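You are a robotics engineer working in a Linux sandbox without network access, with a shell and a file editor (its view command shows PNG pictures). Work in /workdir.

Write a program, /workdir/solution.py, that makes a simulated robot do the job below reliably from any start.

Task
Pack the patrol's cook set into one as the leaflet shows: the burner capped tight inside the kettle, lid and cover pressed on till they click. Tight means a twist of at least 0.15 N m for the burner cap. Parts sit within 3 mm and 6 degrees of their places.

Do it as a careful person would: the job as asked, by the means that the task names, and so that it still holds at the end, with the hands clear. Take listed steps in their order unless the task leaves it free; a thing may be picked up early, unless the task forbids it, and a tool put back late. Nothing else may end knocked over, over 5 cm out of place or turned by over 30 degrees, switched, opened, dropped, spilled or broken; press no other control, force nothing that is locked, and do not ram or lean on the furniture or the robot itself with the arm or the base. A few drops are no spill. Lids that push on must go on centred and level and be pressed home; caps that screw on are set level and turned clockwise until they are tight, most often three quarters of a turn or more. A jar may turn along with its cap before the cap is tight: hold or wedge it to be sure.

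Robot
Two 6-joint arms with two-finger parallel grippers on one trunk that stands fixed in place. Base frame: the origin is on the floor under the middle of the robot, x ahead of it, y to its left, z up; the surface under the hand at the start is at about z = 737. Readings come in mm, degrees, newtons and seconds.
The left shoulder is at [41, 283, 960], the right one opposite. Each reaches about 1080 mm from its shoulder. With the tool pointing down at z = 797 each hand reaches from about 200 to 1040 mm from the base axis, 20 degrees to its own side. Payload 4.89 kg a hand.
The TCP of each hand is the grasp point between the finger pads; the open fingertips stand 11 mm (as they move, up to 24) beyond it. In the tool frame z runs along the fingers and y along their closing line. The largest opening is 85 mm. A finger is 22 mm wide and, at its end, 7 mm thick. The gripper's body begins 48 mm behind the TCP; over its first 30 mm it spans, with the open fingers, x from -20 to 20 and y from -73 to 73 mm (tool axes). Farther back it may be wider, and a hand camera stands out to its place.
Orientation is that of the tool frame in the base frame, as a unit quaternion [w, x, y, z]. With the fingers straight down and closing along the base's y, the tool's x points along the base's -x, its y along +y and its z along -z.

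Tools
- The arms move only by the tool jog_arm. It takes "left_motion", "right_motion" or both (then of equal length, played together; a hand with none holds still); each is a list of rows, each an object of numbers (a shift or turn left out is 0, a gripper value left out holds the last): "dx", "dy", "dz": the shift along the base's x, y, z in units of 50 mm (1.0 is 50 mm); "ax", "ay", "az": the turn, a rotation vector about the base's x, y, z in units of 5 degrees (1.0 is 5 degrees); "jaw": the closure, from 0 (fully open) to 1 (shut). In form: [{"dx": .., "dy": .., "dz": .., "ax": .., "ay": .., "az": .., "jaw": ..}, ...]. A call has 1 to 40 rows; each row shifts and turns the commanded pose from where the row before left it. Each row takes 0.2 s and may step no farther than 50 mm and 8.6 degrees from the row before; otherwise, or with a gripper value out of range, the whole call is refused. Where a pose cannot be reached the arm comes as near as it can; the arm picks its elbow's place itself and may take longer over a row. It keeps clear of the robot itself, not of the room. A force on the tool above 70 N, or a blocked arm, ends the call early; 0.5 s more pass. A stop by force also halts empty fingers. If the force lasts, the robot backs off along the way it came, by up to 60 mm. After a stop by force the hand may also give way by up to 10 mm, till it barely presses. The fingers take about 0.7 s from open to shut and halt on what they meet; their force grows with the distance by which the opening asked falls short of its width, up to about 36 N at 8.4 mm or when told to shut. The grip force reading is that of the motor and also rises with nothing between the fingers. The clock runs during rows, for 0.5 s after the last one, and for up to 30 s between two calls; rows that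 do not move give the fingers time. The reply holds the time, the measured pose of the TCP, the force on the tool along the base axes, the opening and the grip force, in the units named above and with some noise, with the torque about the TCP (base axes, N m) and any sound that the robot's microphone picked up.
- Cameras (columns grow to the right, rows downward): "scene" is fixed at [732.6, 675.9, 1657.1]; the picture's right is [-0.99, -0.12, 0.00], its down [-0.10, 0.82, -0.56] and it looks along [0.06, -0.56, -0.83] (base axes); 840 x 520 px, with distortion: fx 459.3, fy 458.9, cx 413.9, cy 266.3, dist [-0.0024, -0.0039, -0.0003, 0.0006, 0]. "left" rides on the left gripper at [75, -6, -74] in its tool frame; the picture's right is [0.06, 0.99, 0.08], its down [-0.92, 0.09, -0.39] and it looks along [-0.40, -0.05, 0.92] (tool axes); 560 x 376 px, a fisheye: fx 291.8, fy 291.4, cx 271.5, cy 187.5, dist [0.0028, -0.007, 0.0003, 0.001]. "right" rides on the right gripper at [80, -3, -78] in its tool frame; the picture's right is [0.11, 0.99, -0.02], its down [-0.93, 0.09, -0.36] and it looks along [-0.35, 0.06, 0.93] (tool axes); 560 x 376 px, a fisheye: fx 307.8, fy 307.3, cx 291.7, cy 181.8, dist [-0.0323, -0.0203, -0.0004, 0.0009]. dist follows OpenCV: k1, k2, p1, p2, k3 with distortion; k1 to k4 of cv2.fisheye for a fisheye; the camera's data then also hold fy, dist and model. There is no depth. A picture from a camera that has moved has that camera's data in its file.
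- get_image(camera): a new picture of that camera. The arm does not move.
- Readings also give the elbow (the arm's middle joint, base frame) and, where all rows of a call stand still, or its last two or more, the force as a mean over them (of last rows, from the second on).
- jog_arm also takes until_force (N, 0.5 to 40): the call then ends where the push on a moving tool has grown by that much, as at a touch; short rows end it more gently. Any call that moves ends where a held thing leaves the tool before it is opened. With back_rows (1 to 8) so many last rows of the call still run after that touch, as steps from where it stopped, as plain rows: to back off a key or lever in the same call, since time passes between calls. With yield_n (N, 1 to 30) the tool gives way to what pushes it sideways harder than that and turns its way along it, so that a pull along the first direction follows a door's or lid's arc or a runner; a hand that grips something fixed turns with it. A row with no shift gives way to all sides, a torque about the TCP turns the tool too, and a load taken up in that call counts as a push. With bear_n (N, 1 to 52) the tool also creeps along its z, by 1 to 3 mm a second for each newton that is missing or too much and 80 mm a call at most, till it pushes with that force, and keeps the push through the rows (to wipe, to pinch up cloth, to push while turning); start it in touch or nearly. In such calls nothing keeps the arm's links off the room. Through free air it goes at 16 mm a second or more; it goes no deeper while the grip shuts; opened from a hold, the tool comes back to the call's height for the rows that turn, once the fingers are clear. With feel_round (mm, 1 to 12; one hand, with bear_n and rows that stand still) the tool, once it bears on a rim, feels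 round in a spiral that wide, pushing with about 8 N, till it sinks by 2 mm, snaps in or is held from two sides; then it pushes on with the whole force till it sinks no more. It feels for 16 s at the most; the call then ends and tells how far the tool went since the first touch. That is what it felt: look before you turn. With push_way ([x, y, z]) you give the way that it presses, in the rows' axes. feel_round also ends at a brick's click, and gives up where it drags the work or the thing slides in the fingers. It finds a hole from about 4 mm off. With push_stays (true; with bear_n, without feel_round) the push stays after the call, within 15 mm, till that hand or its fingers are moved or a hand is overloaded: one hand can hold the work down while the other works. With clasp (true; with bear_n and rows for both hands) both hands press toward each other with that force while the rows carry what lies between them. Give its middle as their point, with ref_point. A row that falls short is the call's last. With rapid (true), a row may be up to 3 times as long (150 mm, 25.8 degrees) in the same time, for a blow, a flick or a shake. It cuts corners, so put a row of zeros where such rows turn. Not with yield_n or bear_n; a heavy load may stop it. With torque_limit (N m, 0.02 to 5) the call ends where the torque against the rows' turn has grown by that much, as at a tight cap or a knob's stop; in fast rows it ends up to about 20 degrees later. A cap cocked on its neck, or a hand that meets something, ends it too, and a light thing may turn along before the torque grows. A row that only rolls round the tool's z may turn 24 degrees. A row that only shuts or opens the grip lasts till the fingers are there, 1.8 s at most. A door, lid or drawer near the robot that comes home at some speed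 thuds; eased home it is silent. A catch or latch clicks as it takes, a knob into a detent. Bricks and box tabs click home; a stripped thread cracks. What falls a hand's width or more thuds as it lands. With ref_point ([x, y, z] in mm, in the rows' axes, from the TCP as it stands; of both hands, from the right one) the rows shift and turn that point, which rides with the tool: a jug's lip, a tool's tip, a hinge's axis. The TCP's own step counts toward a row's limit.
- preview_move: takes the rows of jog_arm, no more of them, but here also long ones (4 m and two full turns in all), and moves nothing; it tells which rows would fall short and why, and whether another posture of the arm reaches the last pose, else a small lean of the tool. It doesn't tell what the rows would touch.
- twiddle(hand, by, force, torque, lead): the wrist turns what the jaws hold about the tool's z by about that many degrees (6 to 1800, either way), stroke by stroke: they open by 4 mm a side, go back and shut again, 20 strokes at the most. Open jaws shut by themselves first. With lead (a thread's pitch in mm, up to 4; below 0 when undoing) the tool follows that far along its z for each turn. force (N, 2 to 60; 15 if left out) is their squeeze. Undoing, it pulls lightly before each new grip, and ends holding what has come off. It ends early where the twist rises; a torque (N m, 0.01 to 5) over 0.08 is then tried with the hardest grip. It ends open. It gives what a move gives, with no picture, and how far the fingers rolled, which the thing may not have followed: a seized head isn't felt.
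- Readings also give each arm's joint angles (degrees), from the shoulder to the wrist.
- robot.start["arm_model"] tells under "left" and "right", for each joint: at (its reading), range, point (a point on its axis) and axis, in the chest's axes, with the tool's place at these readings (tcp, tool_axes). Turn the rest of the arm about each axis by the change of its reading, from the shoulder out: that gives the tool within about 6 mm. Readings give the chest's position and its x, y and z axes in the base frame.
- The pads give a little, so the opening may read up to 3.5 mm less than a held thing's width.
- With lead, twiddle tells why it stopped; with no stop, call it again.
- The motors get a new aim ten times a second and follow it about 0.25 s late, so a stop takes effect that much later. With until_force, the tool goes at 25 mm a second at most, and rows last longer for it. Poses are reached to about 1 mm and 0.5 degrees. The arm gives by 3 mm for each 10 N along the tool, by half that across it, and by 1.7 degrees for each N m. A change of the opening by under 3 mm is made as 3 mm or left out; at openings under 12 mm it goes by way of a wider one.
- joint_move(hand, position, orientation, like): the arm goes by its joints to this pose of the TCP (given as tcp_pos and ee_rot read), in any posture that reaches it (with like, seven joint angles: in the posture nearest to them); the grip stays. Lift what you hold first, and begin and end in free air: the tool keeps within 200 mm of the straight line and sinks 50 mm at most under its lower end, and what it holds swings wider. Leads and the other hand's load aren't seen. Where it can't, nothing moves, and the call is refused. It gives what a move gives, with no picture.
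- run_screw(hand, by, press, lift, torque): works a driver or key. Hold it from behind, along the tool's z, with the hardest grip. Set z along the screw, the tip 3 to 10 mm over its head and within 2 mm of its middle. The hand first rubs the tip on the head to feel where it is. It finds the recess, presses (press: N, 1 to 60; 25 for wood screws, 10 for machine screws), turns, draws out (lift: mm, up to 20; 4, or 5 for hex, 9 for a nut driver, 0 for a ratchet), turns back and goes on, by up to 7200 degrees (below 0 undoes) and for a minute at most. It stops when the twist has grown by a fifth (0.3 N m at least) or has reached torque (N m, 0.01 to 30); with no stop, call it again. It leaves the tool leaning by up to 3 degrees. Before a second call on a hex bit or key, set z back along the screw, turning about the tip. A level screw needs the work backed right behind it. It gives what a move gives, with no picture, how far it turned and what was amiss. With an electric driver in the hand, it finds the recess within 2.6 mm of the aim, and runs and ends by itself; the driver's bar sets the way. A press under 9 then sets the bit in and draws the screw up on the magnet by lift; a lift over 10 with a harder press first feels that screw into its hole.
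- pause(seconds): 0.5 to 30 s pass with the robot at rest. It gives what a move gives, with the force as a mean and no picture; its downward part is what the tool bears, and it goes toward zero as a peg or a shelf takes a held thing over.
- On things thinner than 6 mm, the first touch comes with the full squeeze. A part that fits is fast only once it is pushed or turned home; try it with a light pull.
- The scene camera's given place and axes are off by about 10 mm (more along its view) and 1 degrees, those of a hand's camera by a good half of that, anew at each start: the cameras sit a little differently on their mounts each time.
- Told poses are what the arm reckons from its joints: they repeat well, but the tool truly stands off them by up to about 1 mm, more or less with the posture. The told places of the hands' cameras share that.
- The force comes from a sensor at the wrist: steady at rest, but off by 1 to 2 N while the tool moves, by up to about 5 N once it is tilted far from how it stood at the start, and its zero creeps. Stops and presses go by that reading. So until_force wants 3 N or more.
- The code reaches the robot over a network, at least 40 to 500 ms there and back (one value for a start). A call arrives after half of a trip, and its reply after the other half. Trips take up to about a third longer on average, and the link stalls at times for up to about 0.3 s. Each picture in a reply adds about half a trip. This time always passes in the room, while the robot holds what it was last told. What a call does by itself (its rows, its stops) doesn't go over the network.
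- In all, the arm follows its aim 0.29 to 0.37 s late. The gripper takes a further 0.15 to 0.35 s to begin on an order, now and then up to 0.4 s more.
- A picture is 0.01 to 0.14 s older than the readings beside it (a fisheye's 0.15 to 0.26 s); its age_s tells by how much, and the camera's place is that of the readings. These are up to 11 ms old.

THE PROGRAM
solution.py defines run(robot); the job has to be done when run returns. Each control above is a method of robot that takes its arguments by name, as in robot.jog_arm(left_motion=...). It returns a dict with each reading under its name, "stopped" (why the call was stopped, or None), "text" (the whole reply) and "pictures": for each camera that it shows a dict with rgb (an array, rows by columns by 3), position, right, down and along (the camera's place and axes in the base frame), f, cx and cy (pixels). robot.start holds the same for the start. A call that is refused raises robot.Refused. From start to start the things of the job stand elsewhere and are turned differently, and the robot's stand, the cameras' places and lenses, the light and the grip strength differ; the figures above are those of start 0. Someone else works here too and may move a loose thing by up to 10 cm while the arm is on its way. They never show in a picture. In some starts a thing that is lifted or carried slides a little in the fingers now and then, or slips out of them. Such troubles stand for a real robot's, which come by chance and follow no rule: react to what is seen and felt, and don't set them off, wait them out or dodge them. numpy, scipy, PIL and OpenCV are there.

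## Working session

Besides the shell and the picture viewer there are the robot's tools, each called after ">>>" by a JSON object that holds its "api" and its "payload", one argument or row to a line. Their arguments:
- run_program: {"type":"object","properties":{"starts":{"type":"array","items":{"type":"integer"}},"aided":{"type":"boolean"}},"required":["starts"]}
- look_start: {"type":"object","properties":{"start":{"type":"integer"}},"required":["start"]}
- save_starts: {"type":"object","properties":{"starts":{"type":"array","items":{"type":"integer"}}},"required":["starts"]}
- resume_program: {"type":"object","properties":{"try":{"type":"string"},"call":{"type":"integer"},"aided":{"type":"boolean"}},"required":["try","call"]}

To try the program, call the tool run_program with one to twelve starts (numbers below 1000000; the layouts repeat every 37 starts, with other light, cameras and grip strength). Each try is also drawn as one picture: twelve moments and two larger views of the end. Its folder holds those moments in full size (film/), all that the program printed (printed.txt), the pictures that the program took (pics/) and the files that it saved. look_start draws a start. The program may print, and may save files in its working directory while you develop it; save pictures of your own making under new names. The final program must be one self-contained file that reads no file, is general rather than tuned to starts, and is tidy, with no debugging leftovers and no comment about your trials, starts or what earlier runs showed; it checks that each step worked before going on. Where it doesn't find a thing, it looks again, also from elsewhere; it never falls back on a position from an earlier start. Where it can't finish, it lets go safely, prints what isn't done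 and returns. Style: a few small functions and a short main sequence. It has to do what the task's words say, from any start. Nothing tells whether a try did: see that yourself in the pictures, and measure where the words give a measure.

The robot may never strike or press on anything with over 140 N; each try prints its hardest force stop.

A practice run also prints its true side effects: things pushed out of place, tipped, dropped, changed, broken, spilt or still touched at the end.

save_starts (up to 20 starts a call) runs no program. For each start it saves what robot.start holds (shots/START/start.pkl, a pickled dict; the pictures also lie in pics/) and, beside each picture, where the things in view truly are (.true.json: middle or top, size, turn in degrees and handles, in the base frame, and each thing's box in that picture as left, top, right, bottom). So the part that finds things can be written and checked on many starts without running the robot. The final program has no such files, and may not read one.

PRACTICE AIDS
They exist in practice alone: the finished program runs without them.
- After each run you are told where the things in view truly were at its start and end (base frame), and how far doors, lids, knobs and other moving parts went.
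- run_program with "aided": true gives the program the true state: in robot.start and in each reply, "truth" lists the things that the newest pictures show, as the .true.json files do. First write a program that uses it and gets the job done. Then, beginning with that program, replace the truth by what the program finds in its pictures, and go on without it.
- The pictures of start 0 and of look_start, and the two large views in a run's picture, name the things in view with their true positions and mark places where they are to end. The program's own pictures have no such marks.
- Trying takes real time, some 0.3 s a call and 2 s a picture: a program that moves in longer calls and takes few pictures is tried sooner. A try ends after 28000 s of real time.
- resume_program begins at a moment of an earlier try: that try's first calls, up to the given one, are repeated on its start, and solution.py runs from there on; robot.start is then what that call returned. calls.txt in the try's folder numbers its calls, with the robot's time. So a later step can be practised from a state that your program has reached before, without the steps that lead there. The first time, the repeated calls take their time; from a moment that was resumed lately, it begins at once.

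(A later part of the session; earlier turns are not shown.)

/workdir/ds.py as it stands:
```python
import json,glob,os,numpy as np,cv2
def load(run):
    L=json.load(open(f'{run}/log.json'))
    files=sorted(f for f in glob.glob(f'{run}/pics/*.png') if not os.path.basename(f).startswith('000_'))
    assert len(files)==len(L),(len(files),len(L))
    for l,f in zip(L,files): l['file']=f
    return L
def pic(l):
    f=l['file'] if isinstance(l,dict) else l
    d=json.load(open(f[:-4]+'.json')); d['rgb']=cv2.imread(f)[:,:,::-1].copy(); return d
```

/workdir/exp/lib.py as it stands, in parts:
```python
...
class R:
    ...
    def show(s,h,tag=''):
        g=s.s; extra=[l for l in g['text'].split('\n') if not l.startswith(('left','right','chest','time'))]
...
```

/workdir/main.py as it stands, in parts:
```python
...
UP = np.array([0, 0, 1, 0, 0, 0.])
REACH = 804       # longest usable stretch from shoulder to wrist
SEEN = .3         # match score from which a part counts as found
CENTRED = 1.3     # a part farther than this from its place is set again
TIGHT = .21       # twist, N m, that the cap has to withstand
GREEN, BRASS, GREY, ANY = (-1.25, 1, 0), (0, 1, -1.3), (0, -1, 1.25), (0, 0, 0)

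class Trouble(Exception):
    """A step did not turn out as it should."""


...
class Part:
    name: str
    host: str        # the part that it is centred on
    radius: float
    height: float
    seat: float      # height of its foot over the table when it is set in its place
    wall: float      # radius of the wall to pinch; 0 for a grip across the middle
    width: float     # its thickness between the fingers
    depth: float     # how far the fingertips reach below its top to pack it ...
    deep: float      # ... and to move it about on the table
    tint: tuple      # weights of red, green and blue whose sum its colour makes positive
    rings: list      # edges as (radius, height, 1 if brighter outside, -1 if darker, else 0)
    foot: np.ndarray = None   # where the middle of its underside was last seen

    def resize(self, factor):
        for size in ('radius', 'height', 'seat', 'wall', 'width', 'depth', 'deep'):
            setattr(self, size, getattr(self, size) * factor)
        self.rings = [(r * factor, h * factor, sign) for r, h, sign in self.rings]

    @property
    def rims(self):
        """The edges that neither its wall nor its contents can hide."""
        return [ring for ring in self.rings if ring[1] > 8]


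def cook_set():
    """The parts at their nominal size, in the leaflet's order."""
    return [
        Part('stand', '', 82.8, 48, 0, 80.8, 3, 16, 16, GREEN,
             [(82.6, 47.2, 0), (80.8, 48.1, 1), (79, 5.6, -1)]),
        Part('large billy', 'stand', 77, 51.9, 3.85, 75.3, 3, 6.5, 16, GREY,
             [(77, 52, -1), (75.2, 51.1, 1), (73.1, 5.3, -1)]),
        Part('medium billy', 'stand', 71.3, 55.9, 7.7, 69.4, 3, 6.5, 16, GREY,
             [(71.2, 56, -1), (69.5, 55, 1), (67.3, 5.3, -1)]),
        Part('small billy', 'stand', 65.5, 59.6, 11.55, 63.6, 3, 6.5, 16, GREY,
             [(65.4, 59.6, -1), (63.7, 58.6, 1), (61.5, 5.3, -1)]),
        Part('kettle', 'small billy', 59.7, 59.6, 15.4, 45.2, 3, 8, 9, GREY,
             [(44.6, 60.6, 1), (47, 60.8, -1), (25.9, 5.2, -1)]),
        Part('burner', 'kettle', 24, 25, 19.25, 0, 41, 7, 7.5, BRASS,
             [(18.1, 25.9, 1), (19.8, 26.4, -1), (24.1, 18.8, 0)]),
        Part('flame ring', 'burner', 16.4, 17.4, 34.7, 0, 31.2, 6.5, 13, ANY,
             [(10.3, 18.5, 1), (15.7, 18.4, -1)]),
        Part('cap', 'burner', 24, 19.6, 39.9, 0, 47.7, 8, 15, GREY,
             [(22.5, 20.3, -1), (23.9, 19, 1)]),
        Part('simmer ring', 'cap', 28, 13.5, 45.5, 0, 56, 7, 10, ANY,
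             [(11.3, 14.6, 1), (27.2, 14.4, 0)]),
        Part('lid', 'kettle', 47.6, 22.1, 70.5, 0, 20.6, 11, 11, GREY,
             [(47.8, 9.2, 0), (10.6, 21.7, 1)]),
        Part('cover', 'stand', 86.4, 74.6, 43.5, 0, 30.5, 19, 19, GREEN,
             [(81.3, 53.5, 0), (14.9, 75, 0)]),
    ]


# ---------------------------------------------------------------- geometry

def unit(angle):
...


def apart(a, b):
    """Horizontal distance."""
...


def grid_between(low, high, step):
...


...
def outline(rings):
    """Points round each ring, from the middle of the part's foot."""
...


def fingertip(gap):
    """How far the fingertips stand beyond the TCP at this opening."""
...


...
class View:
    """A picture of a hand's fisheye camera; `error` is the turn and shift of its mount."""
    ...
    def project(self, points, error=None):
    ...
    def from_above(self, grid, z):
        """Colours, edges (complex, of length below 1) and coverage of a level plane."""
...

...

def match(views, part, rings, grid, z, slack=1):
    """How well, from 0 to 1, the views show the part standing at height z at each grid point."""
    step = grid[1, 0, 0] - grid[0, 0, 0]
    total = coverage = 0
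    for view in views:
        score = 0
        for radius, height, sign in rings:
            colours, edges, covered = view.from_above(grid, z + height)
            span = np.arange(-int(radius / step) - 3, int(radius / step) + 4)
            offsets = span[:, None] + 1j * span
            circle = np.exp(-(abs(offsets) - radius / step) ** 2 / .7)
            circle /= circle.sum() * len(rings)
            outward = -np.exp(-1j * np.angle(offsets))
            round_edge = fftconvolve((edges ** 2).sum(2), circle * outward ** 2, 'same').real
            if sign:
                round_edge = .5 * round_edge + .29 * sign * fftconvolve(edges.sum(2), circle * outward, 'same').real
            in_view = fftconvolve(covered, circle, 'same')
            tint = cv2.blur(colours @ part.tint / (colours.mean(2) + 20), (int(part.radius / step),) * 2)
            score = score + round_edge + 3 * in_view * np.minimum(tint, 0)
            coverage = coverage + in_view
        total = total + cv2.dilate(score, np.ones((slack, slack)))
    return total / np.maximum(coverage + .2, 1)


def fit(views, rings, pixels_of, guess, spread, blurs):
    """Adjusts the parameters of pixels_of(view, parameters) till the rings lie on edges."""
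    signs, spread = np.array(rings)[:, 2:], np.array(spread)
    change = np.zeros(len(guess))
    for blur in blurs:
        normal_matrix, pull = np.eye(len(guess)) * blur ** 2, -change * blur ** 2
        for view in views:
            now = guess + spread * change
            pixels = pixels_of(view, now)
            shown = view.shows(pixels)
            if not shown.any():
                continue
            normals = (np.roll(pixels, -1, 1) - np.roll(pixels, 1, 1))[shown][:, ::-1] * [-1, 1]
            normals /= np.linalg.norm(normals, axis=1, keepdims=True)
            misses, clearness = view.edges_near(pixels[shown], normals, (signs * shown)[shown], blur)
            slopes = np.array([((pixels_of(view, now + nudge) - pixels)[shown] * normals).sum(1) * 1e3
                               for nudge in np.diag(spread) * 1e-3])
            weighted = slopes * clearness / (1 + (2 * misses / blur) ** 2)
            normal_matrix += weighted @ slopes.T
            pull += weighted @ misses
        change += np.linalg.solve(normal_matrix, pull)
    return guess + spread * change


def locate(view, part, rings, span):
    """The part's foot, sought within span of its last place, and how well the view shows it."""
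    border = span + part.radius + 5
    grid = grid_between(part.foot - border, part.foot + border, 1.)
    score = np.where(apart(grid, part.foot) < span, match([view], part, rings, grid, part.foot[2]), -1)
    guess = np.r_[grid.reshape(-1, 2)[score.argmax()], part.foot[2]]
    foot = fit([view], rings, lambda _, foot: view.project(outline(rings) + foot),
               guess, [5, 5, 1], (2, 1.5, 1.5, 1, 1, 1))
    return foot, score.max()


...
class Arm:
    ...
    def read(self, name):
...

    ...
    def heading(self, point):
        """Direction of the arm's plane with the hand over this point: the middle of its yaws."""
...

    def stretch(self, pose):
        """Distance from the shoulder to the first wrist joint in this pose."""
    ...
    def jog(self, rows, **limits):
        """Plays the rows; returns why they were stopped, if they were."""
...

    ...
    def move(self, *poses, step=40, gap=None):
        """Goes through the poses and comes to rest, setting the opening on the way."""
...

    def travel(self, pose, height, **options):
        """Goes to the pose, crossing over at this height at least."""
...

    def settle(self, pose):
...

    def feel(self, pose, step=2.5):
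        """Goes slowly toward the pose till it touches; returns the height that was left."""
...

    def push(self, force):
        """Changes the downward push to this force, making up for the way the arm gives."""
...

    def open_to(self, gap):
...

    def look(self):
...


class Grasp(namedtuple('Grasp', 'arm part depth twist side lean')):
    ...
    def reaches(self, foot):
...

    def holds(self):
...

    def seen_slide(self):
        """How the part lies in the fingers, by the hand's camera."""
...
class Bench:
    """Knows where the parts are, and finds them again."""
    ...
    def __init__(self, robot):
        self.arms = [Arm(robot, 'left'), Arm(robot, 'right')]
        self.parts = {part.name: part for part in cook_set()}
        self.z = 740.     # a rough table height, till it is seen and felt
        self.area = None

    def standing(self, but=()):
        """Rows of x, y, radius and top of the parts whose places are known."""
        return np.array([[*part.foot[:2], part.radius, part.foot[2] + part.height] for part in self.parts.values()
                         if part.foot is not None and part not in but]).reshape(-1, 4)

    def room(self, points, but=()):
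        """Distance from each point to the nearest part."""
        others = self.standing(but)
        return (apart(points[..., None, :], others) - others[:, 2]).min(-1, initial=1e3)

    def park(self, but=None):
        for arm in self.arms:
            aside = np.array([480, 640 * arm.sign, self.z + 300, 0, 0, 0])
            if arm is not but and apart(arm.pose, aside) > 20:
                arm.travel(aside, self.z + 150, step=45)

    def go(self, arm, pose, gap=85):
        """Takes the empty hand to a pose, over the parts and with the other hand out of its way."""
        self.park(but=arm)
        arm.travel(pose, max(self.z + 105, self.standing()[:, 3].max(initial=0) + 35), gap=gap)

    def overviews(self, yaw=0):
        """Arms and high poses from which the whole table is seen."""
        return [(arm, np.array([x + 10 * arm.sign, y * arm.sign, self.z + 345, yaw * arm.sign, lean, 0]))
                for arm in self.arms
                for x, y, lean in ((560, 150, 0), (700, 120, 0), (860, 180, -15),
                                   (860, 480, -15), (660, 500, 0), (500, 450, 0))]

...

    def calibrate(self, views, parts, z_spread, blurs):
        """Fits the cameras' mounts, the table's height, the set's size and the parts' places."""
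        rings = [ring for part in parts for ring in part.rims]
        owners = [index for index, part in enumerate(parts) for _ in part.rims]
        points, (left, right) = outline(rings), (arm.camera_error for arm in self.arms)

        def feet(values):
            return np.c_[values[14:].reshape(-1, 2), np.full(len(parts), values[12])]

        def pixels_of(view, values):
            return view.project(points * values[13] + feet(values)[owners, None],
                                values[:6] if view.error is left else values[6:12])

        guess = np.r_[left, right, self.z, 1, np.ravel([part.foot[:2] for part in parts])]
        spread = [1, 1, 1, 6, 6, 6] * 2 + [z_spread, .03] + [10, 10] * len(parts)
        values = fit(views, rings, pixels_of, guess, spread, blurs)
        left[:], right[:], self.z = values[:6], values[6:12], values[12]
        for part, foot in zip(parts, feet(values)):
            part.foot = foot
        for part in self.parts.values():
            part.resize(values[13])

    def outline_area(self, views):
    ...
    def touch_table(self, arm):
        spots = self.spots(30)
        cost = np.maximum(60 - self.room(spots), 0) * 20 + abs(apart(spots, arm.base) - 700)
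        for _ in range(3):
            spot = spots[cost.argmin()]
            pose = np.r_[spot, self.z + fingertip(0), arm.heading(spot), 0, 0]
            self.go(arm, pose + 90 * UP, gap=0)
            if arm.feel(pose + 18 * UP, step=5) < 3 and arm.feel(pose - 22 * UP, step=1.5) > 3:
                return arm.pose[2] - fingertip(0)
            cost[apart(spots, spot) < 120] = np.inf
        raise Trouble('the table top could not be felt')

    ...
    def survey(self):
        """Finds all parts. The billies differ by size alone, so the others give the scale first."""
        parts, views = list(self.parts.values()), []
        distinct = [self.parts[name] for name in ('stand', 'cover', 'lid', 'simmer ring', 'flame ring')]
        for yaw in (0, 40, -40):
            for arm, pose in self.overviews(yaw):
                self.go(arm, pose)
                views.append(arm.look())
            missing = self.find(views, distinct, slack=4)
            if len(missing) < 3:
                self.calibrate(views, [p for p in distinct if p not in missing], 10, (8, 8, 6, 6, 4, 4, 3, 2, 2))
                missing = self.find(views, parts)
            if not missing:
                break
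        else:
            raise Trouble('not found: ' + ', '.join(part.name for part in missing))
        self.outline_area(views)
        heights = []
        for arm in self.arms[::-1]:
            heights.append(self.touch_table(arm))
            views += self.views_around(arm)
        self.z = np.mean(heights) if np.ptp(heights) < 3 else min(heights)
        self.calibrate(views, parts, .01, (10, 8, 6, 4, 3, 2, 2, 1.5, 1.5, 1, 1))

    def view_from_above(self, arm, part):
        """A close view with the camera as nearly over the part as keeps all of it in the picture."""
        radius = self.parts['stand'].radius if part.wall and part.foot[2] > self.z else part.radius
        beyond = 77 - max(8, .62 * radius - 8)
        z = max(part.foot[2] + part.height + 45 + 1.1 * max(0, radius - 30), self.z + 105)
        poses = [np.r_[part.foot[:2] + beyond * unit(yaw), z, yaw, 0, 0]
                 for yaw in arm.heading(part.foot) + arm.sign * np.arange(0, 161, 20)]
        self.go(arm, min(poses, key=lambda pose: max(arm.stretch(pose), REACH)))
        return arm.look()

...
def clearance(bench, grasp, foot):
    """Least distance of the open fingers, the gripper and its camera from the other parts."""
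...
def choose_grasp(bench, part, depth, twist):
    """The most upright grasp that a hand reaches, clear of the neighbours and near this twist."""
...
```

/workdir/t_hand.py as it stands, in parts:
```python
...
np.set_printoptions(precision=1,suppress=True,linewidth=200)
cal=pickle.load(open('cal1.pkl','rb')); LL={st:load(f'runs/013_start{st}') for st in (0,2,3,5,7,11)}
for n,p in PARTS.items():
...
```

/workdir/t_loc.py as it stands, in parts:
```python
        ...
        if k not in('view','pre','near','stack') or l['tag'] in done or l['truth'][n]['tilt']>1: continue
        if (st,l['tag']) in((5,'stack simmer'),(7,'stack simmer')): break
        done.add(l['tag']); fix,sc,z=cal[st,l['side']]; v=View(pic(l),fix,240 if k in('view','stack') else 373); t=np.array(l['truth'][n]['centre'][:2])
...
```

```bash
cd /workdir && python3 - <<'EOF'
s=open('main.py').read()
def rep(a,b):
    global s
    assert s.count(a)==1,(s.count(a),a); s=s.replace(a,b)
def cut(a,b,new):
    global s
    i=s.index(a); j=s.index(b,i) if b else len(s); s=s[:i]+new+s[j:]
rep('''    """A step did not turn out as it should."""
''','''    """A step did not turn out as it should, and may be tried again."""


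class Hopeless(Exception):
    """The job cannot be finished."""
''')
rep("6.5, 13, ANY,","6.5, 13, GREY,"); rep("7, 10, ANY,","7, 10, BRASS,")
rep("[(47.8, 9.2, 0), (10.6, 21.7, 1)]","[(10.6, 21.7, 1), (47.8, 9.2, 0)]"); rep("[(81.3, 53.5, 0), (14.9, 75, 0)]","[(14.9, 75, 0), (81.3, 53.5, 0)]")
rep("(0, 1, -1.3), (0, -1, 1.25)","(0, 1, -1.25), (0, -1, 1.3)")
cut("def match(","def fit(",'''def ring_kernel(radius, order):
    """Averages round a circle, turning each value back by `order` times its direction."""
    span = np.arange(-int(radius) - 3, int(radius) + 4)
    offsets = -(span[:, None] + 1j * span)
    weights = np.exp(-(abs(offsets) - radius) ** 2 / .7)
    return weights / weights.sum() * np.exp(-1j * order * np.angle(offsets))


def match(views, part, grid, slack=1):
    """How well, from 0 to 1, the views show the part standing at each grid point."""
    def round_circle(field, radius, order=0):
        return fftconvolve(field, ring_kernel(radius / (grid[1, 0, 0] - grid[0, 0, 0]), order), 'same').real

    total = coverage = 0
    for view in views:
        score = 0
        for radius, height, sign in part.rings:
            colours, edges, covered = view.from_above(grid, part.foot[2] + height)
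            edge = round_circle((edges ** 2).sum(2), radius, 2)
            if sign:
                edge = (edge + sign * round_circle(edges.sum(2) / 3 ** .5, radius, 1)) / 2
            score = score + edge / len(part.rings)
        tint = round_circle(covered * (colours @ part.tint) / (colours.mean(2) + 20), .82 * radius)
        total = total + cv2.dilate(score + 3 * np.minimum(tint, 0), np.ones((slack, slack)))
        coverage = coverage + round_circle(covered, radius)
    return total / np.maximum(coverage + .2, 1)


''')
cut("def locate(","# ------",'''def locate(view, part, span):
    """Where the view shows the part, within span of its last place, and how well."""
    border = span + part.radius + 5
    grid = grid_between(part.foot - border, part.foot + border, 1.)
    score = np.where(apart(grid, part.foot) < span, match([view], part, grid), -1)
    guess = np.r_[grid.reshape(-1, 2)[score.argmax()], part.foot[2]]
    foot = fit([view], part.rings, lambda _, foot: view.project(outline(part.rings) + foot),
               guess, [5, 5, 1], (2, 1.5, 1.5, 1, 1, 1))
    return foot[:2], score.max()


''')
rep("    foot: np.ndarray = None   # where the middle of its underside was last seen\n","    drop: float = 0  # height from which it slides home where the fingers have no room to follow\n    foot: np.ndarray = None   # where the middle of its underside was last seen\n")
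cut("        self.parts = {part.name","    def park(",'''        self.parts = {part.name: part for part in cook_set()}
        self.stack = [self.parts['stand']]
        self.z = 740.     # the table's rough height, till it is seen and felt
        self.area = None
        for part in self.parts.values():
            part.foot = np.array([0, 0, self.z])

    def standing(self, but=()):
        """Rows of x, y, radius and top of the parts."""
        return np.array([[*part.foot[:2], part.radius, part.foot[2] + part.height]
                         for part in self.parts.values() if part not in but])

    def room(self, points, but=()):
        """Distance from each point to each part."""
        others = self.standing(but)
        return apart(points[..., None, :], others) - others[:, 2]

    def note(self, part, place):
        """Takes down a part's new place; what is packed with it has moved along."""
        shift = np.r_[place - part.foot[:2], 0]
        for each in self.stack if part in self.stack else [part]:
            each.foot = each.foot + shift

''')
rep(".max(initial=0) + 35)",".max() + 35)")
cut("    def overviews(","    def calibrate(",'''    def overviews(self, yaw):
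        """Views from high up that cover the table."""
        for arm in self.arms:
            for x, y, lean in ((560, 150, 0), (700, 120, 0), (860, 180, -15),
                               (860, 480, -15), (660, 500, 0), (500, 450, 0)):
                self.go(arm, np.array([x + 10 * arm.sign, y * arm.sign, self.z + 345, yaw * arm.sign, lean, 0]))
                yield arm.look()

    def find(self, views, parts, slack=1):
        """Places the parts where the views show them best; returns those that they don't show."""
        scores = {part: match(views, part, self.GRID, slack) for part in parts}
        while scores:
            best = max(scores, key=lambda part: scores[part].max())
            if scores[best].max() < SEEN:
                break
            self.note(best, self.GRID.reshape(-1, 2)[scores.pop(best).argmax()])
            for part, score in scores.items():
                score[apart(self.GRID, best.foot) < best.radius + part.radius - 10] = 0
        return list(scores)

''')
rep('''        for part, foot in zip(parts, feet(values)):
            part.foot = foot
        for part in self.parts.values():
''','''        for part, foot in zip(parts, feet(values)):
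            part.foot = foot
        for part in self.parts.values():
            part.foot[2] = self.z
''')
rep("60 - self.room(spots), 0)","60 - self.room(spots).min(1), 0)")
rep('''            for arm, pose in self.overviews(yaw):
                self.go(arm, pose)
                views.append(arm.look())
            missing''','''            views += self.overviews(yaw)
            missing''')
rep("raise Trouble('not found: '","raise Hopeless('not found: '")
rep("raise Trouble('the table top","raise Hopeless('the table top")
cut("    def view_from_above(","# ------",'''    def look_round(self):
        """Finds the loose parts and the stack anew."""
        parts = [part for part in self.parts.values() if part not in self.stack] + self.stack[:4][-1:]
        views = []
        for yaw in (0, 40):
            views += self.overviews(yaw)
            if not (missing := self.find(views, parts)):
                return
        raise Hopeless('not found upright on the table: ' + ', '.join(part.name for part in missing))

    def close_view(self, arm, part):
        """A view from as nearly above the part as keeps all of it in the picture."""
        beyond = 77 - max(8, .62 * part.radius - 8)
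        z = max(part.foot[2] + part.height + 45 + 1.2 * max(0, part.radius - 30), self.z + 105)
        poses = [np.r_[part.foot[:2] + beyond * unit(yaw), z, yaw, 0, 0]
                 for yaw in arm.heading(part.foot) + arm.sign * np.arange(0, 161, 20)]
        self.go(arm, min(poses, key=lambda pose: max(arm.stretch(pose), REACH)))
        return arm.look()

    def confirm(self, arm, part):
        """Measures a part's place from close by; it is trouble if the part has moved."""
        view = self.close_view(arm, part)
        place, score = locate(view, part, 8)
        if score < SEEN:
            self.look_round()
            raise Trouble(f'the {part.name} was not where it had been')
        self.note(part, place)
        return view


''')
s+='''

def grip(bench, grasp):
    """Takes hold of the part; returns by how much the camera misjudges its place in the fingers."""
    arm, part = grasp.arm, grasp.part
    pose = grasp.pose(part.foot)
    above = pose + (grasp.depth + 7) * UP
    in_kettle = part.foot[2] > bench.z and part.radius < 40
    bench.go(arm, above, gap=part.width + (4.5 if in_kettle else 13))
    arm.settle(above)
    place, score = locate(arm.look(), part, 12)
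    if score < SEEN / 2 or apart(place, part.foot) > 3.5:
        raise Trouble('it has moved')
    if arm.feel(pose) > 2:
        raise Trouble('the fingers met something')
    arm.settle(pose)
    arm.open_to(0)
    if not grasp.holds():
        raise Trouble('the fingers did not close on it')
    return grasp.seen_slide()


def carry(bench, grasp, foot):
    """Carries the held part over the others, to where it is about to enter its place."""
    arm, part = grasp.arm, grasp.part
    over = bench.standing(but=[part])[:, 3].max() + 17 - foot[2]
    pose = grasp.pose(foot)
    arm.travel(pose + UP * (19 if part.radius < 40 else over), pose[2] + over, step=22)


def lower(grasp, foot, misjudged, drop):
    """Lowers the held part to foot, allowing for a slide, and feeling round for the way in."""
    arm, part = grasp.arm, grasp.part
    if not grasp.holds():
        raise Trouble('it slipped out')
    slide = grasp.seen_slide() - misjudged
    if np.linalg.norm(slide * [1, 1, .5, part.radius / 57, part.radius / 57]) < 1.6:
        slide[:] = 0
    pose = grasp.pose(foot, slide)
    for aside in [(0, 0), *1.2 * unit(np.arange(0, 360, 60)).T, *2.4 * unit(np.arange(30, 360, 45)).T]:
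        aim = pose + np.r_[aside, 0, 0, 0, 0]
        arm.settle(np.r_[aim[:2], arm.pose[2], aim[3:]])
        arm.feel(aim + (drop or -5) * UP)
        height = arm.pose[2] - pose[2] - drop
        if -4 < height < 2:
            return
        if not 0 < height < 14:
            break
        arm.move(arm.pose + 4 * UP)
    raise Trouble(f'it came to rest {height:.0f} mm off its height')


def let_go(arm, rise=12):
    """Opens a little and draws the fingers off, then narrows them so that they catch nothing."""
    gap = arm.read('finger_gap')
    arm.open_to(max(gap + 4.5, 13))
    arm.jog([{'dz': rise / 150}] * 3 + [{'dx': 0}] * 2)
    arm.open_to(min(arm.read('finger_gap'), 40))


def transfer(bench, grasp, foot, drop=0):
    """Picks the part up and sets it down at foot; if that fails, puts it back where it was."""
    arm, part = grasp.arm, grasp.part
    lifted = np.r_[foot[:2], bench.z + 95]
    turned = [grasp._replace(twist=twist) for twist in range(-160, 161, 10)]
    placing = min(turned, key=lambda other: abs(other.twist - grasp.twist) + .5 * abs(other.twist)
                  - 1e4 * other.reaches(lifted) - 40 * min(clearance(bench, other, foot), 8))
    misjudged = grip(bench, grasp)
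    try:
        carry(bench, placing, foot)
        lower(placing, foot, misjudged, drop)
        part.foot = foot
    except Trouble:
        arm.open_to(0)
        if grasp.holds():
            carry(bench, grasp, part.foot)
            lower(grasp, part.foot, misjudged, 0)
        raise
    let_go(arm, grasp.depth + 3)


def persist(bench, part, step):
    """Repeats step(twist), with the hand turned otherwise each time, till it reports success."""
    for twist in (0, 40, -40, 80, -80, 20, -20, 60, -60, 0):
        try:
            if step(twist):
                return
        except Trouble as trouble:
            print(f'{part.name}: {trouble}; trying again')
            let_go(min(bench.arms, key=lambda arm: arm.pose[2]), 22)
    raise Hopeless(f'the {part.name} would not go to its place')


def free_spot(bench, part, arms, keep_clear):
    """A roomy place near the part that these arms reach, off the place meant for the stand."""
    spots = bench.spots(part.radius)
    gap = np.minimum(bench.room(spots, but=[part]).min(1), apart(spots, keep_clear) - 85) - part.radius
    far = np.max([apart(spots, arm.base) for arm in arms], 0)
    cost = apart(spots, part.foot) + 8 * np.maximum(45 - gap, 0) + 1e4 * (gap < 10) + 30 * np.maximum(far - 850, 0)
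    return np.r_[spots[cost.argmin()], bench.z]


def relocate(bench, part, spot_for):
    """Moves a part across the table, to spot_for(arm)."""
    def step(twist):
        grasp = choose_grasp(bench, part, part.deep, twist)
        bench.confirm(grasp.arm, part)
        transfer(bench, grasp, spot_for(grasp.arm))
        return True

    persist(bench, part, step)


def bring_stand_near(bench):
    """Sees to it that both hands reach the stand, moving what is in its way."""
    stand, *others = bench.parts.values()
    spots = np.vstack([stand.foot[:2], bench.spots(stand.radius)])
    gaps = bench.room(spots, but=[stand]) - stand.radius
    far = np.max([apart(spots, arm.base) for arm in bench.arms], 0)
    cost = ((gaps < 12) @ [100 + part.radius for part in others] + 1.5 * np.clip(35 - gaps, 0, 23).sum(1)
            + np.maximum(far - 820, 0) + 50 * np.maximum(far - 865, 0) + .1 * apart(spots, stand.foot))
    cost[1:] += 60
    if best := cost.argmin():
        for part in np.array(others)[gaps[best] < 12]:
            relocate(bench, part, lambda arm: free_spot(bench, part, [arm], spots[best]))
        relocate(bench, stand, lambda arm: np.r_[spots[best], bench.z])


# ---------------------------------------------------------------- packing

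def lay_fingers_on(bench, arm, part, gap, twist=0):
    """Sets the fingertips on the part's top; returns how far the part stands above its seat."""
    top = bench.z + part.seat + part.height
    pose = np.r_[part.foot[:2], top + fingertip(gap), arm.heading(part.foot) + twist, 0, 0]
    bench.go(arm, pose + 12 * UP, gap)
    arm.settle(pose + 12 * UP)
    return arm.feel(pose - 9 * UP, step=2) - 9


def lift_off(arm):
    arm.push(0)
    arm.jog([{'dz': .08}] * 2 + [{'dx': 0}] * 2)


def screw_tight(bench, arm, cap):
    """Turns the cap clockwise under the fingertips; their push keeps the burner from turning along."""
    start = None
    for force in (22, 22, 22, 44, 44, 54, 54, 63):
        height = lay_fingers_on(bench, arm, cap, gap=24, twist=160)
        start = height if start is None else start
        arm.push(force)
        stopped = arm.jog([{'az': -1.6, 'dz': -.0009}] * 40, torque_limit=TIGHT)
        lift_off(arm)
        if stopped and 'torque' in stopped:
            height = lay_fingers_on(bench, arm, cap, gap=24, twist=arm.pose[3] - arm.heading(cap.foot))
            lift_off(arm)
            if height < start - 2:
                return height
    raise Hopeless('the cap would not screw down tight')


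def tap_home(bench, arm, ring):
    height = lay_fingers_on(bench, arm, ring, gap=28)
    lift_off(arm)
    if height > 2:
        raise Trouble('it sits too high')
    return height


def press_home(bench, arm, lid):
    """Presses on the knob, harder and harder, till it clicks."""
    height = lay_fingers_on(bench, arm, lid, gap=0)
    for force in range(10, 61, 5):
        arm.push(force)
        if 'snap' in arm.heard or 'click' in arm.heard:
            lift_off(arm)
            return height - 1
    lift_off(arm)
    raise Trouble('it did not click')


FASTENERS = {'cap': screw_tight, 'simmer ring': tap_home, 'lid': press_home, 'cover': press_home}


def off_centre(bench, arm, part, host):
    """How far the part is seen from its place in the host; infinity if it isn't there."""
    before = part.foot
    part.foot = np.r_[host.foot[:2], bench.z + part.seat]
    view = bench.close_view(arm, max(part, host, key=lambda each: each.radius))
    place, score = locate(view, part, 8)
    if score < SEEN:
        part.foot = np.r_[before[:2], bench.z]
        return np.inf
    bench.note(part, place)
    place, score = locate(view, host, 4)
    if part.radius < host.rings[0][0] and score > SEEN:
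        bench.note(host, place)
    return apart(part.foot, host.foot)


def pack(bench, part):
    """Brings the part to the middle of its host, and fastens it if it is of that kind."""
    host, fasten = bench.parts[part.host], FASTENERS.get(part.name)
    allowed = 2.4 if fasten else CENTRED

    def step(twist):
        nonlocal host, fasten, allowed
        grasp = choose_grasp(bench, part, part.depth, twist)
        arm = grasp.arm
        if grasp.lean:
            relocate(bench, part, lambda arm: free_spot(bench, part, [arm], host.foot))
            return False
        bench.confirm(arm, host)
        bench.confirm(arm, part)
        arm.heard = ''
        transfer(bench, grasp, np.r_[host.foot[:2], bench.z + part.seat], part.drop)
        off = off_centre(bench, arm, part, host)
        if fasten and off < allowed:
            part.seat += fasten(bench, arm, part)
            host, fasten = bench.parts[host.host or host.name], None
            off = off_centre(bench, arm, part, host)
        done, allowed = off < allowed, min(allowed + .4, 2.6)
        return done

    persist(bench, part, step)
    for below in bench.stack:
        below.rings, below.tint = below.rims, ANY
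    bench.stack.append(part)


def run(robot):
    bench = Bench(robot)
    try:
        bench.survey()
        bring_stand_near(bench)
        for part in list(bench.parts.values())[1:]:
            pack(bench, part)
    except (Trouble, Hopeless, robot.Refused) as reason:
        left = [name for name, part in bench.parts.items() if part not in bench.stack]
        print(f'Stopped: {reason}. Not packed: {", ".join(left)}.')
        let_go(min(bench.arms, key=lambda arm: arm.pose[2]), 22)
    bench.park()
'''
open('main.py','w').write(s)
EOF
cat > t_stack.py <<'EOF'
import pickle,collections,sys
from ds import *
from main import *
np.set_printoptions(precision=2,suppress=True,linewidth=200)
cal=pickle.load(open('cal1.pkl','rb')); E=collections.defaultdict(list)
short=lambda n:n.split()[0]
for st in (0,2,3,5,7,11):
    L=load(f'runs/013_start{st}'); done=set()
    for l in L[24:]:
        k,n=l['tag'].split()
        if k not in('stack','view','near') or l['tag'] in done: continue
        if (st,l['tag']) in((5,'stack simmer'),(7,'stack simmer')): break
        done.add(l['tag']); fix,sc,z=cal[st,l['side']]; v=View(pic(l),np.r_[np.degrees(fix[:3]/300),fix[3:]])
        P=cook_set(); i=[short(p.name) for p in P].index(n)
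        if len(sys.argv)>1:
            P[7].rings=eval(sys.argv[1])
            if n not in('cap','flame'): continue
        for p in P: p.resize(sc); p.foot=np.r_[l['truth'][short(p.name)]['centre'][:2],z+(k=='stack')*(p.seat-dict(cap=3.4,lid=1.2,cover=1.2).get(p.name,0))]
        def test(tag,p,span=8):
            x,s=locate(v,p,span); E[tag].append([apart(x,p.foot),s])
        test(l['tag'],P[i])
        if k!='stack': continue
        if i<10: P[i+1].foot[:2]=P[i].foot[:2]; test(f'absent {P[i+1].name}',P[i+1])
        for p in P[:i]: p.rings,p.tint=p.rims,ANY
        for j in sorted({0,i-1,min(i-1,3),min(i-1,4)}): test(f'host {P[j].name} under {n}',P[j])
for k in sorted(E,key=lambda k:k.split()[0]): e=np.array(E[k]); print(k.ljust(32),e[:,0].round(1),e[:,1])
EOF
python3 t_stack.py; for r in "[(22.5,20.3,0),(23.9,19,0)]" "[(23.2,19.8,0)]"; do python3 t_stack.py "$r" | grep -E "^\w+ cap"; done
```

```text
absent medium billy              [2.4 2.7 2.5 3.1 5.4 3.8] [0.36 0.38 0.34 0.38 0.37 0.4 ]
absent small billy               [4.5 3.7 5.5 4.2 2.1 4.7] [0.34 0.38 0.33 0.37 0.36 0.38]
absent kettle                    [5.8 8.1 1.2 2.2 0.5 3.8] [0.15 0.14 0.16 0.24 0.21 0.23]
absent burner                    [3.8 3.  4.1 1.8 3.7 3.4] [-0.05 -0.36  0.08 -0.31 -0.6  -0.39]
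absent flame ring                [7.2 5.9 8.7 8.8 6.2 8.3] [-0.74 -0.7  -0.74 -0.64  0.1  -0.61]
absent cap                       [7.9 6.1 6.1 7.6 6.5] [0.27 0.25 0.36 0.36 0.36]
absent simmer ring               [5.2 6.2 4.8 7.1 6.4] [-0.11  0.04 -0.01 -0.33 -0.29]
absent lid                       [7.3 7.9 8.4] [0.62 0.5  0.63]
absent cover                     [7.6 4.8 2.8] [-0.99 -0.84 -0.95]
host stand under large           [1.  1.1 1.2 0.9 1.1 0.9] [0.61 0.53 0.61 0.59 0.52 0.54]
host stand under medium          [1.1 1.6 1.  1.8 1.2 0.9] [0.61 0.52 0.52 0.55 0.57 0.52]
host large billy under medium    [0.5 0.4 0.4 0.6 0.2 0.2] [0.57 0.53 0.45 0.55 0.58 0.58]
host stand under small           [1.3 2.7 1.4 1.3 1.3 4.3] [0.54 0.49 0.52 0.48 0.49 0.48]
host medium billy under small    [0.2 0.4 1.4 3.3 0.8 3.7] [0.49 0.45 0.47 0.43 0.43 0.44]
host stand under kettle          [2.4 3.1 1.5 2.1 1.6 1.8] [0.58 0.49 0.58 0.54 0.53 0.53]
host small billy under kettle    [0.2 0.7 0.9 0.9 0.3 0.4] [0.71 0.68 0.68 0.7  0.72 0.7 ]
host stand under burner          [2.3 2.8 1.3 2.1 1.3 1.6] [0.56 0.52 0.59 0.54 0.52 0.53]
host small billy under burner    [0.  0.7 0.9 0.9 0.4 0.4] [0.7  0.69 0.71 0.71 0.72 0.69]
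host kettle under burner         [0.6 0.3 0.8 0.3 1.1 0.5] [0.77 0.76 0.75 0.77 0.77 0.77]
host stand under flame           [2.3 1.  2.5 1.6 1.9] [0.56 0.59 0.54 0.55 0.53]
host small billy under flame     [0.1 0.8 0.9 0.5 0.5] [0.71 0.71 0.73 0.7  0.69]
host kettle under flame          [0.5 0.8 0.3 1.1 0.2] [0.78 0.74 0.77 0.76 0.76]
host burner under flame          [0.4 0.8 0.7 0.4 0.7] [0.47 0.46 0.47 0.42 0.46]
host stand under cap             [2.8 1.8 2.3 1.7 2.1] [0.6  0.58 0.6  0.53 0.56]
host small billy under cap       [0.6 0.9 0.5 0.3 0.5] [0.74 0.73 0.7  0.7  0.71]
host kettle under cap            [0.7 1.  0.2 0.8 0.3] [0.71 0.74 0.73 0.76 0.68]
host flame ring under cap        [7.9 6.7 8.2 7.  7. ] [0.07 0.09 0.1  0.05 0.14]
host stand under simmer          [2.2 0.6 4.3] [0.57 0.59 0.48]
host small billy under simmer    [0.9 0.6 0.8] [0.71 0.72 0.73]
host kettle under simmer         [0.7 0.3 1.1] [0.79 0.77 0.76]
host cap under simmer            [6.1 4.8 7.5] [0.18 0.2  0.19]
host stand under lid             [2.2 0.8 2. ] [0.57 0.6  0.55]
host small billy under lid       [0.8 0.7 0.6] [0.73 0.71 0.7 ]
host kettle under lid            [0.6 0.8 0.5] [0.35 0.34 0.35]
host simmer ring under lid       [5.9 8.6 7. ] [0.29 0.24 0.33]
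host stand under cover           [5.6 8.1 8.5] [0.04 0.14 0.12]
host small billy under cover     [8.2 7.6 5.1] [0.01 0.01 0.01]
host kettle under cover          [5.9 7.3 7.8] [ 0.02  0.01 -0.  ]
host lid under cover             [7.9 1.8 7. ] [0.08 0.08 0.07]
near stand                       [0.4 1.  0.5 0.9 0.7 0.4] [0.45 0.47 0.43 0.36 0.49 0.49]
near large                       [0.4 0.5 0.6 0.5 0.4 0.5] [0.49 0.5  0.47 0.47 0.52 0.52]
near medium                      [0.6 1.  0.9 0.5 0.8 0.6] [0.49 0.48 0.46 0.5  0.46 0.52]
near small                       [0.6 0.3 0.8 0.6 0.5 0.7] [0.48 0.51 0.48 0.47 0.5  0.51]
near kettle                      [0.5 0.5 0.4 0.3 0.2 0.8] [0.66 0.63 0.56 0.61 0.58 0.6 ]
near burner                      [0.4 0.3 1.  0.4 0.7 0.6] [0.59 0.54 0.6  0.55 0.58 0.6 ]
near flame                       [0.8 0.7 1.  0.2 0.6 0.6] [0.81 0.79 0.76 0.71 0.77 0.82]
near cap                         [0.5 1.  0.4 0.4 0.6] [0.43 0.26 0.39 0.38 0.38]
near simmer                      [0.3 0.5 0.8 0.3 0.8] [0.76 0.71 0.79 0.81 0.81]
near lid                         [0.3 0.9 0.4] [0.59 0.58 0.6 ]
near cover                       [0.8 0.9 0.8] [0.52 0.49 0.55]
stack large                      [0.2 0.6 0.8 0.4 0.5 0.4] [0.69 0.6  0.59 0.69 0.68 0.64]
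stack medium                     [0.2 0.8 1.  0.8 0.4 0.4] [0.69 0.65 0.59 0.67 0.71 0.65]
stack small                      [0.2 0.1 0.5 0.5 0.4 0.4] [0.66 0.68 0.53 0.67 0.68 0.62]
stack kettle                     [0.8 0.3 0.9 0.6 1.  0.2] [0.76 0.76 0.74 0.78 0.77 0.77]
stack burner                     [0.5 0.2 0.8 0.7 0.5 0.1] [0.56 0.53 0.47 0.53 0.45 0.5 ]
stack flame                      [0.6 0.4 0.7 0.8 0.2] [0.78 0.72 0.75 0.77 0.78]
stack cap                        [0.1 1.  0.6 0.  0.7] [0.35 0.38 0.34 0.3  0.37]
stack simmer                     [0.4 1.1 0.8] [0.76 0.72 0.78]
stack lid                        [0.7 0.7 0.1] [0.81 0.8  0.81]
stack cover                      [0.7 0.9 0.6] [0.67 0.66 0.69]
view stand                       [0.3 0.7 0.5 0.6 0.6 0.6] [0.67 0.67 0.66 0.74 0.71 0.73]
view large                       [0.6 0.6 0.7 0.5 0.4 0.8] [0.63 0.61 0.55 0.7  0.72 0.6 ]
view medium                      [0.2 0.9 1.2 0.5 0.7 1.2] [0.67 0.55 0.6  0.69 0.7  0.63]
view small                       [0.7 0.9 0.7 0.6 0.7 0.8] [0.63 0.64 0.52 0.64 0.69 0.56]
view kettle                      [0.6 0.2 0.6 0.5 0.2 0.7] [0.78 0.73 0.75 0.74 0.75 0.76]
view burner                      [0.6 0.3 0.9 0.3 1.  0.6] [0.52 0.55 0.51 0.52 0.5  0.53]
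view flame                       [0.6 0.3 1.  0.8 0.9 0.6] [0.79 0.81 0.81 0.8  0.82 0.81]
view cap                         [0.4 0.4 0.3 0.2 0.7] [0.48 0.42 0.5  0.44 0.46]
view simmer                      [0.2 0.5 0.7 0.5 0.8] [0.72 0.72 0.8  0.77 0.78]
view lid                         [0.4 0.8 0.5] [0.81 0.8  0.82]
view cover                       [0.9 0.3 0.6] [0.58 0.64 0.67]
absent cap                       [8.2 8.2 7.4 6.6 7.7] [0.47 0.41 0.63 0.62 0.62]
near cap                         [0.6 0.1 0.6 0.2 1.6] [0.7  0.51 0.67 0.67 0.69]
stack cap                        [0.1 1.2 0.8 0.3 0.3] [0.53 0.58 0.5  0.47 0.54]
view cap                         [0.4 0.5 0.2 0.1 0.6] [0.68 0.59 0.67 0.64 0.67]
absent cap                       [7.7 8.4 6.9 7.5 8.1] [0.45 0.41 0.65 0.64 0.63]
near cap                         [1.5 1.4 1.6 1.6 2.1] [0.72 0.55 0.69 0.7  0.72]
stack cap                        [0.4 0.3 1.3 0.4 0.4] [0.56 0.6  0.52 0.49 0.58]
view cap                         [0.5 0.8 0.4 0.4 0. ] [0.7  0.62 0.67 0.66 0.69]
```

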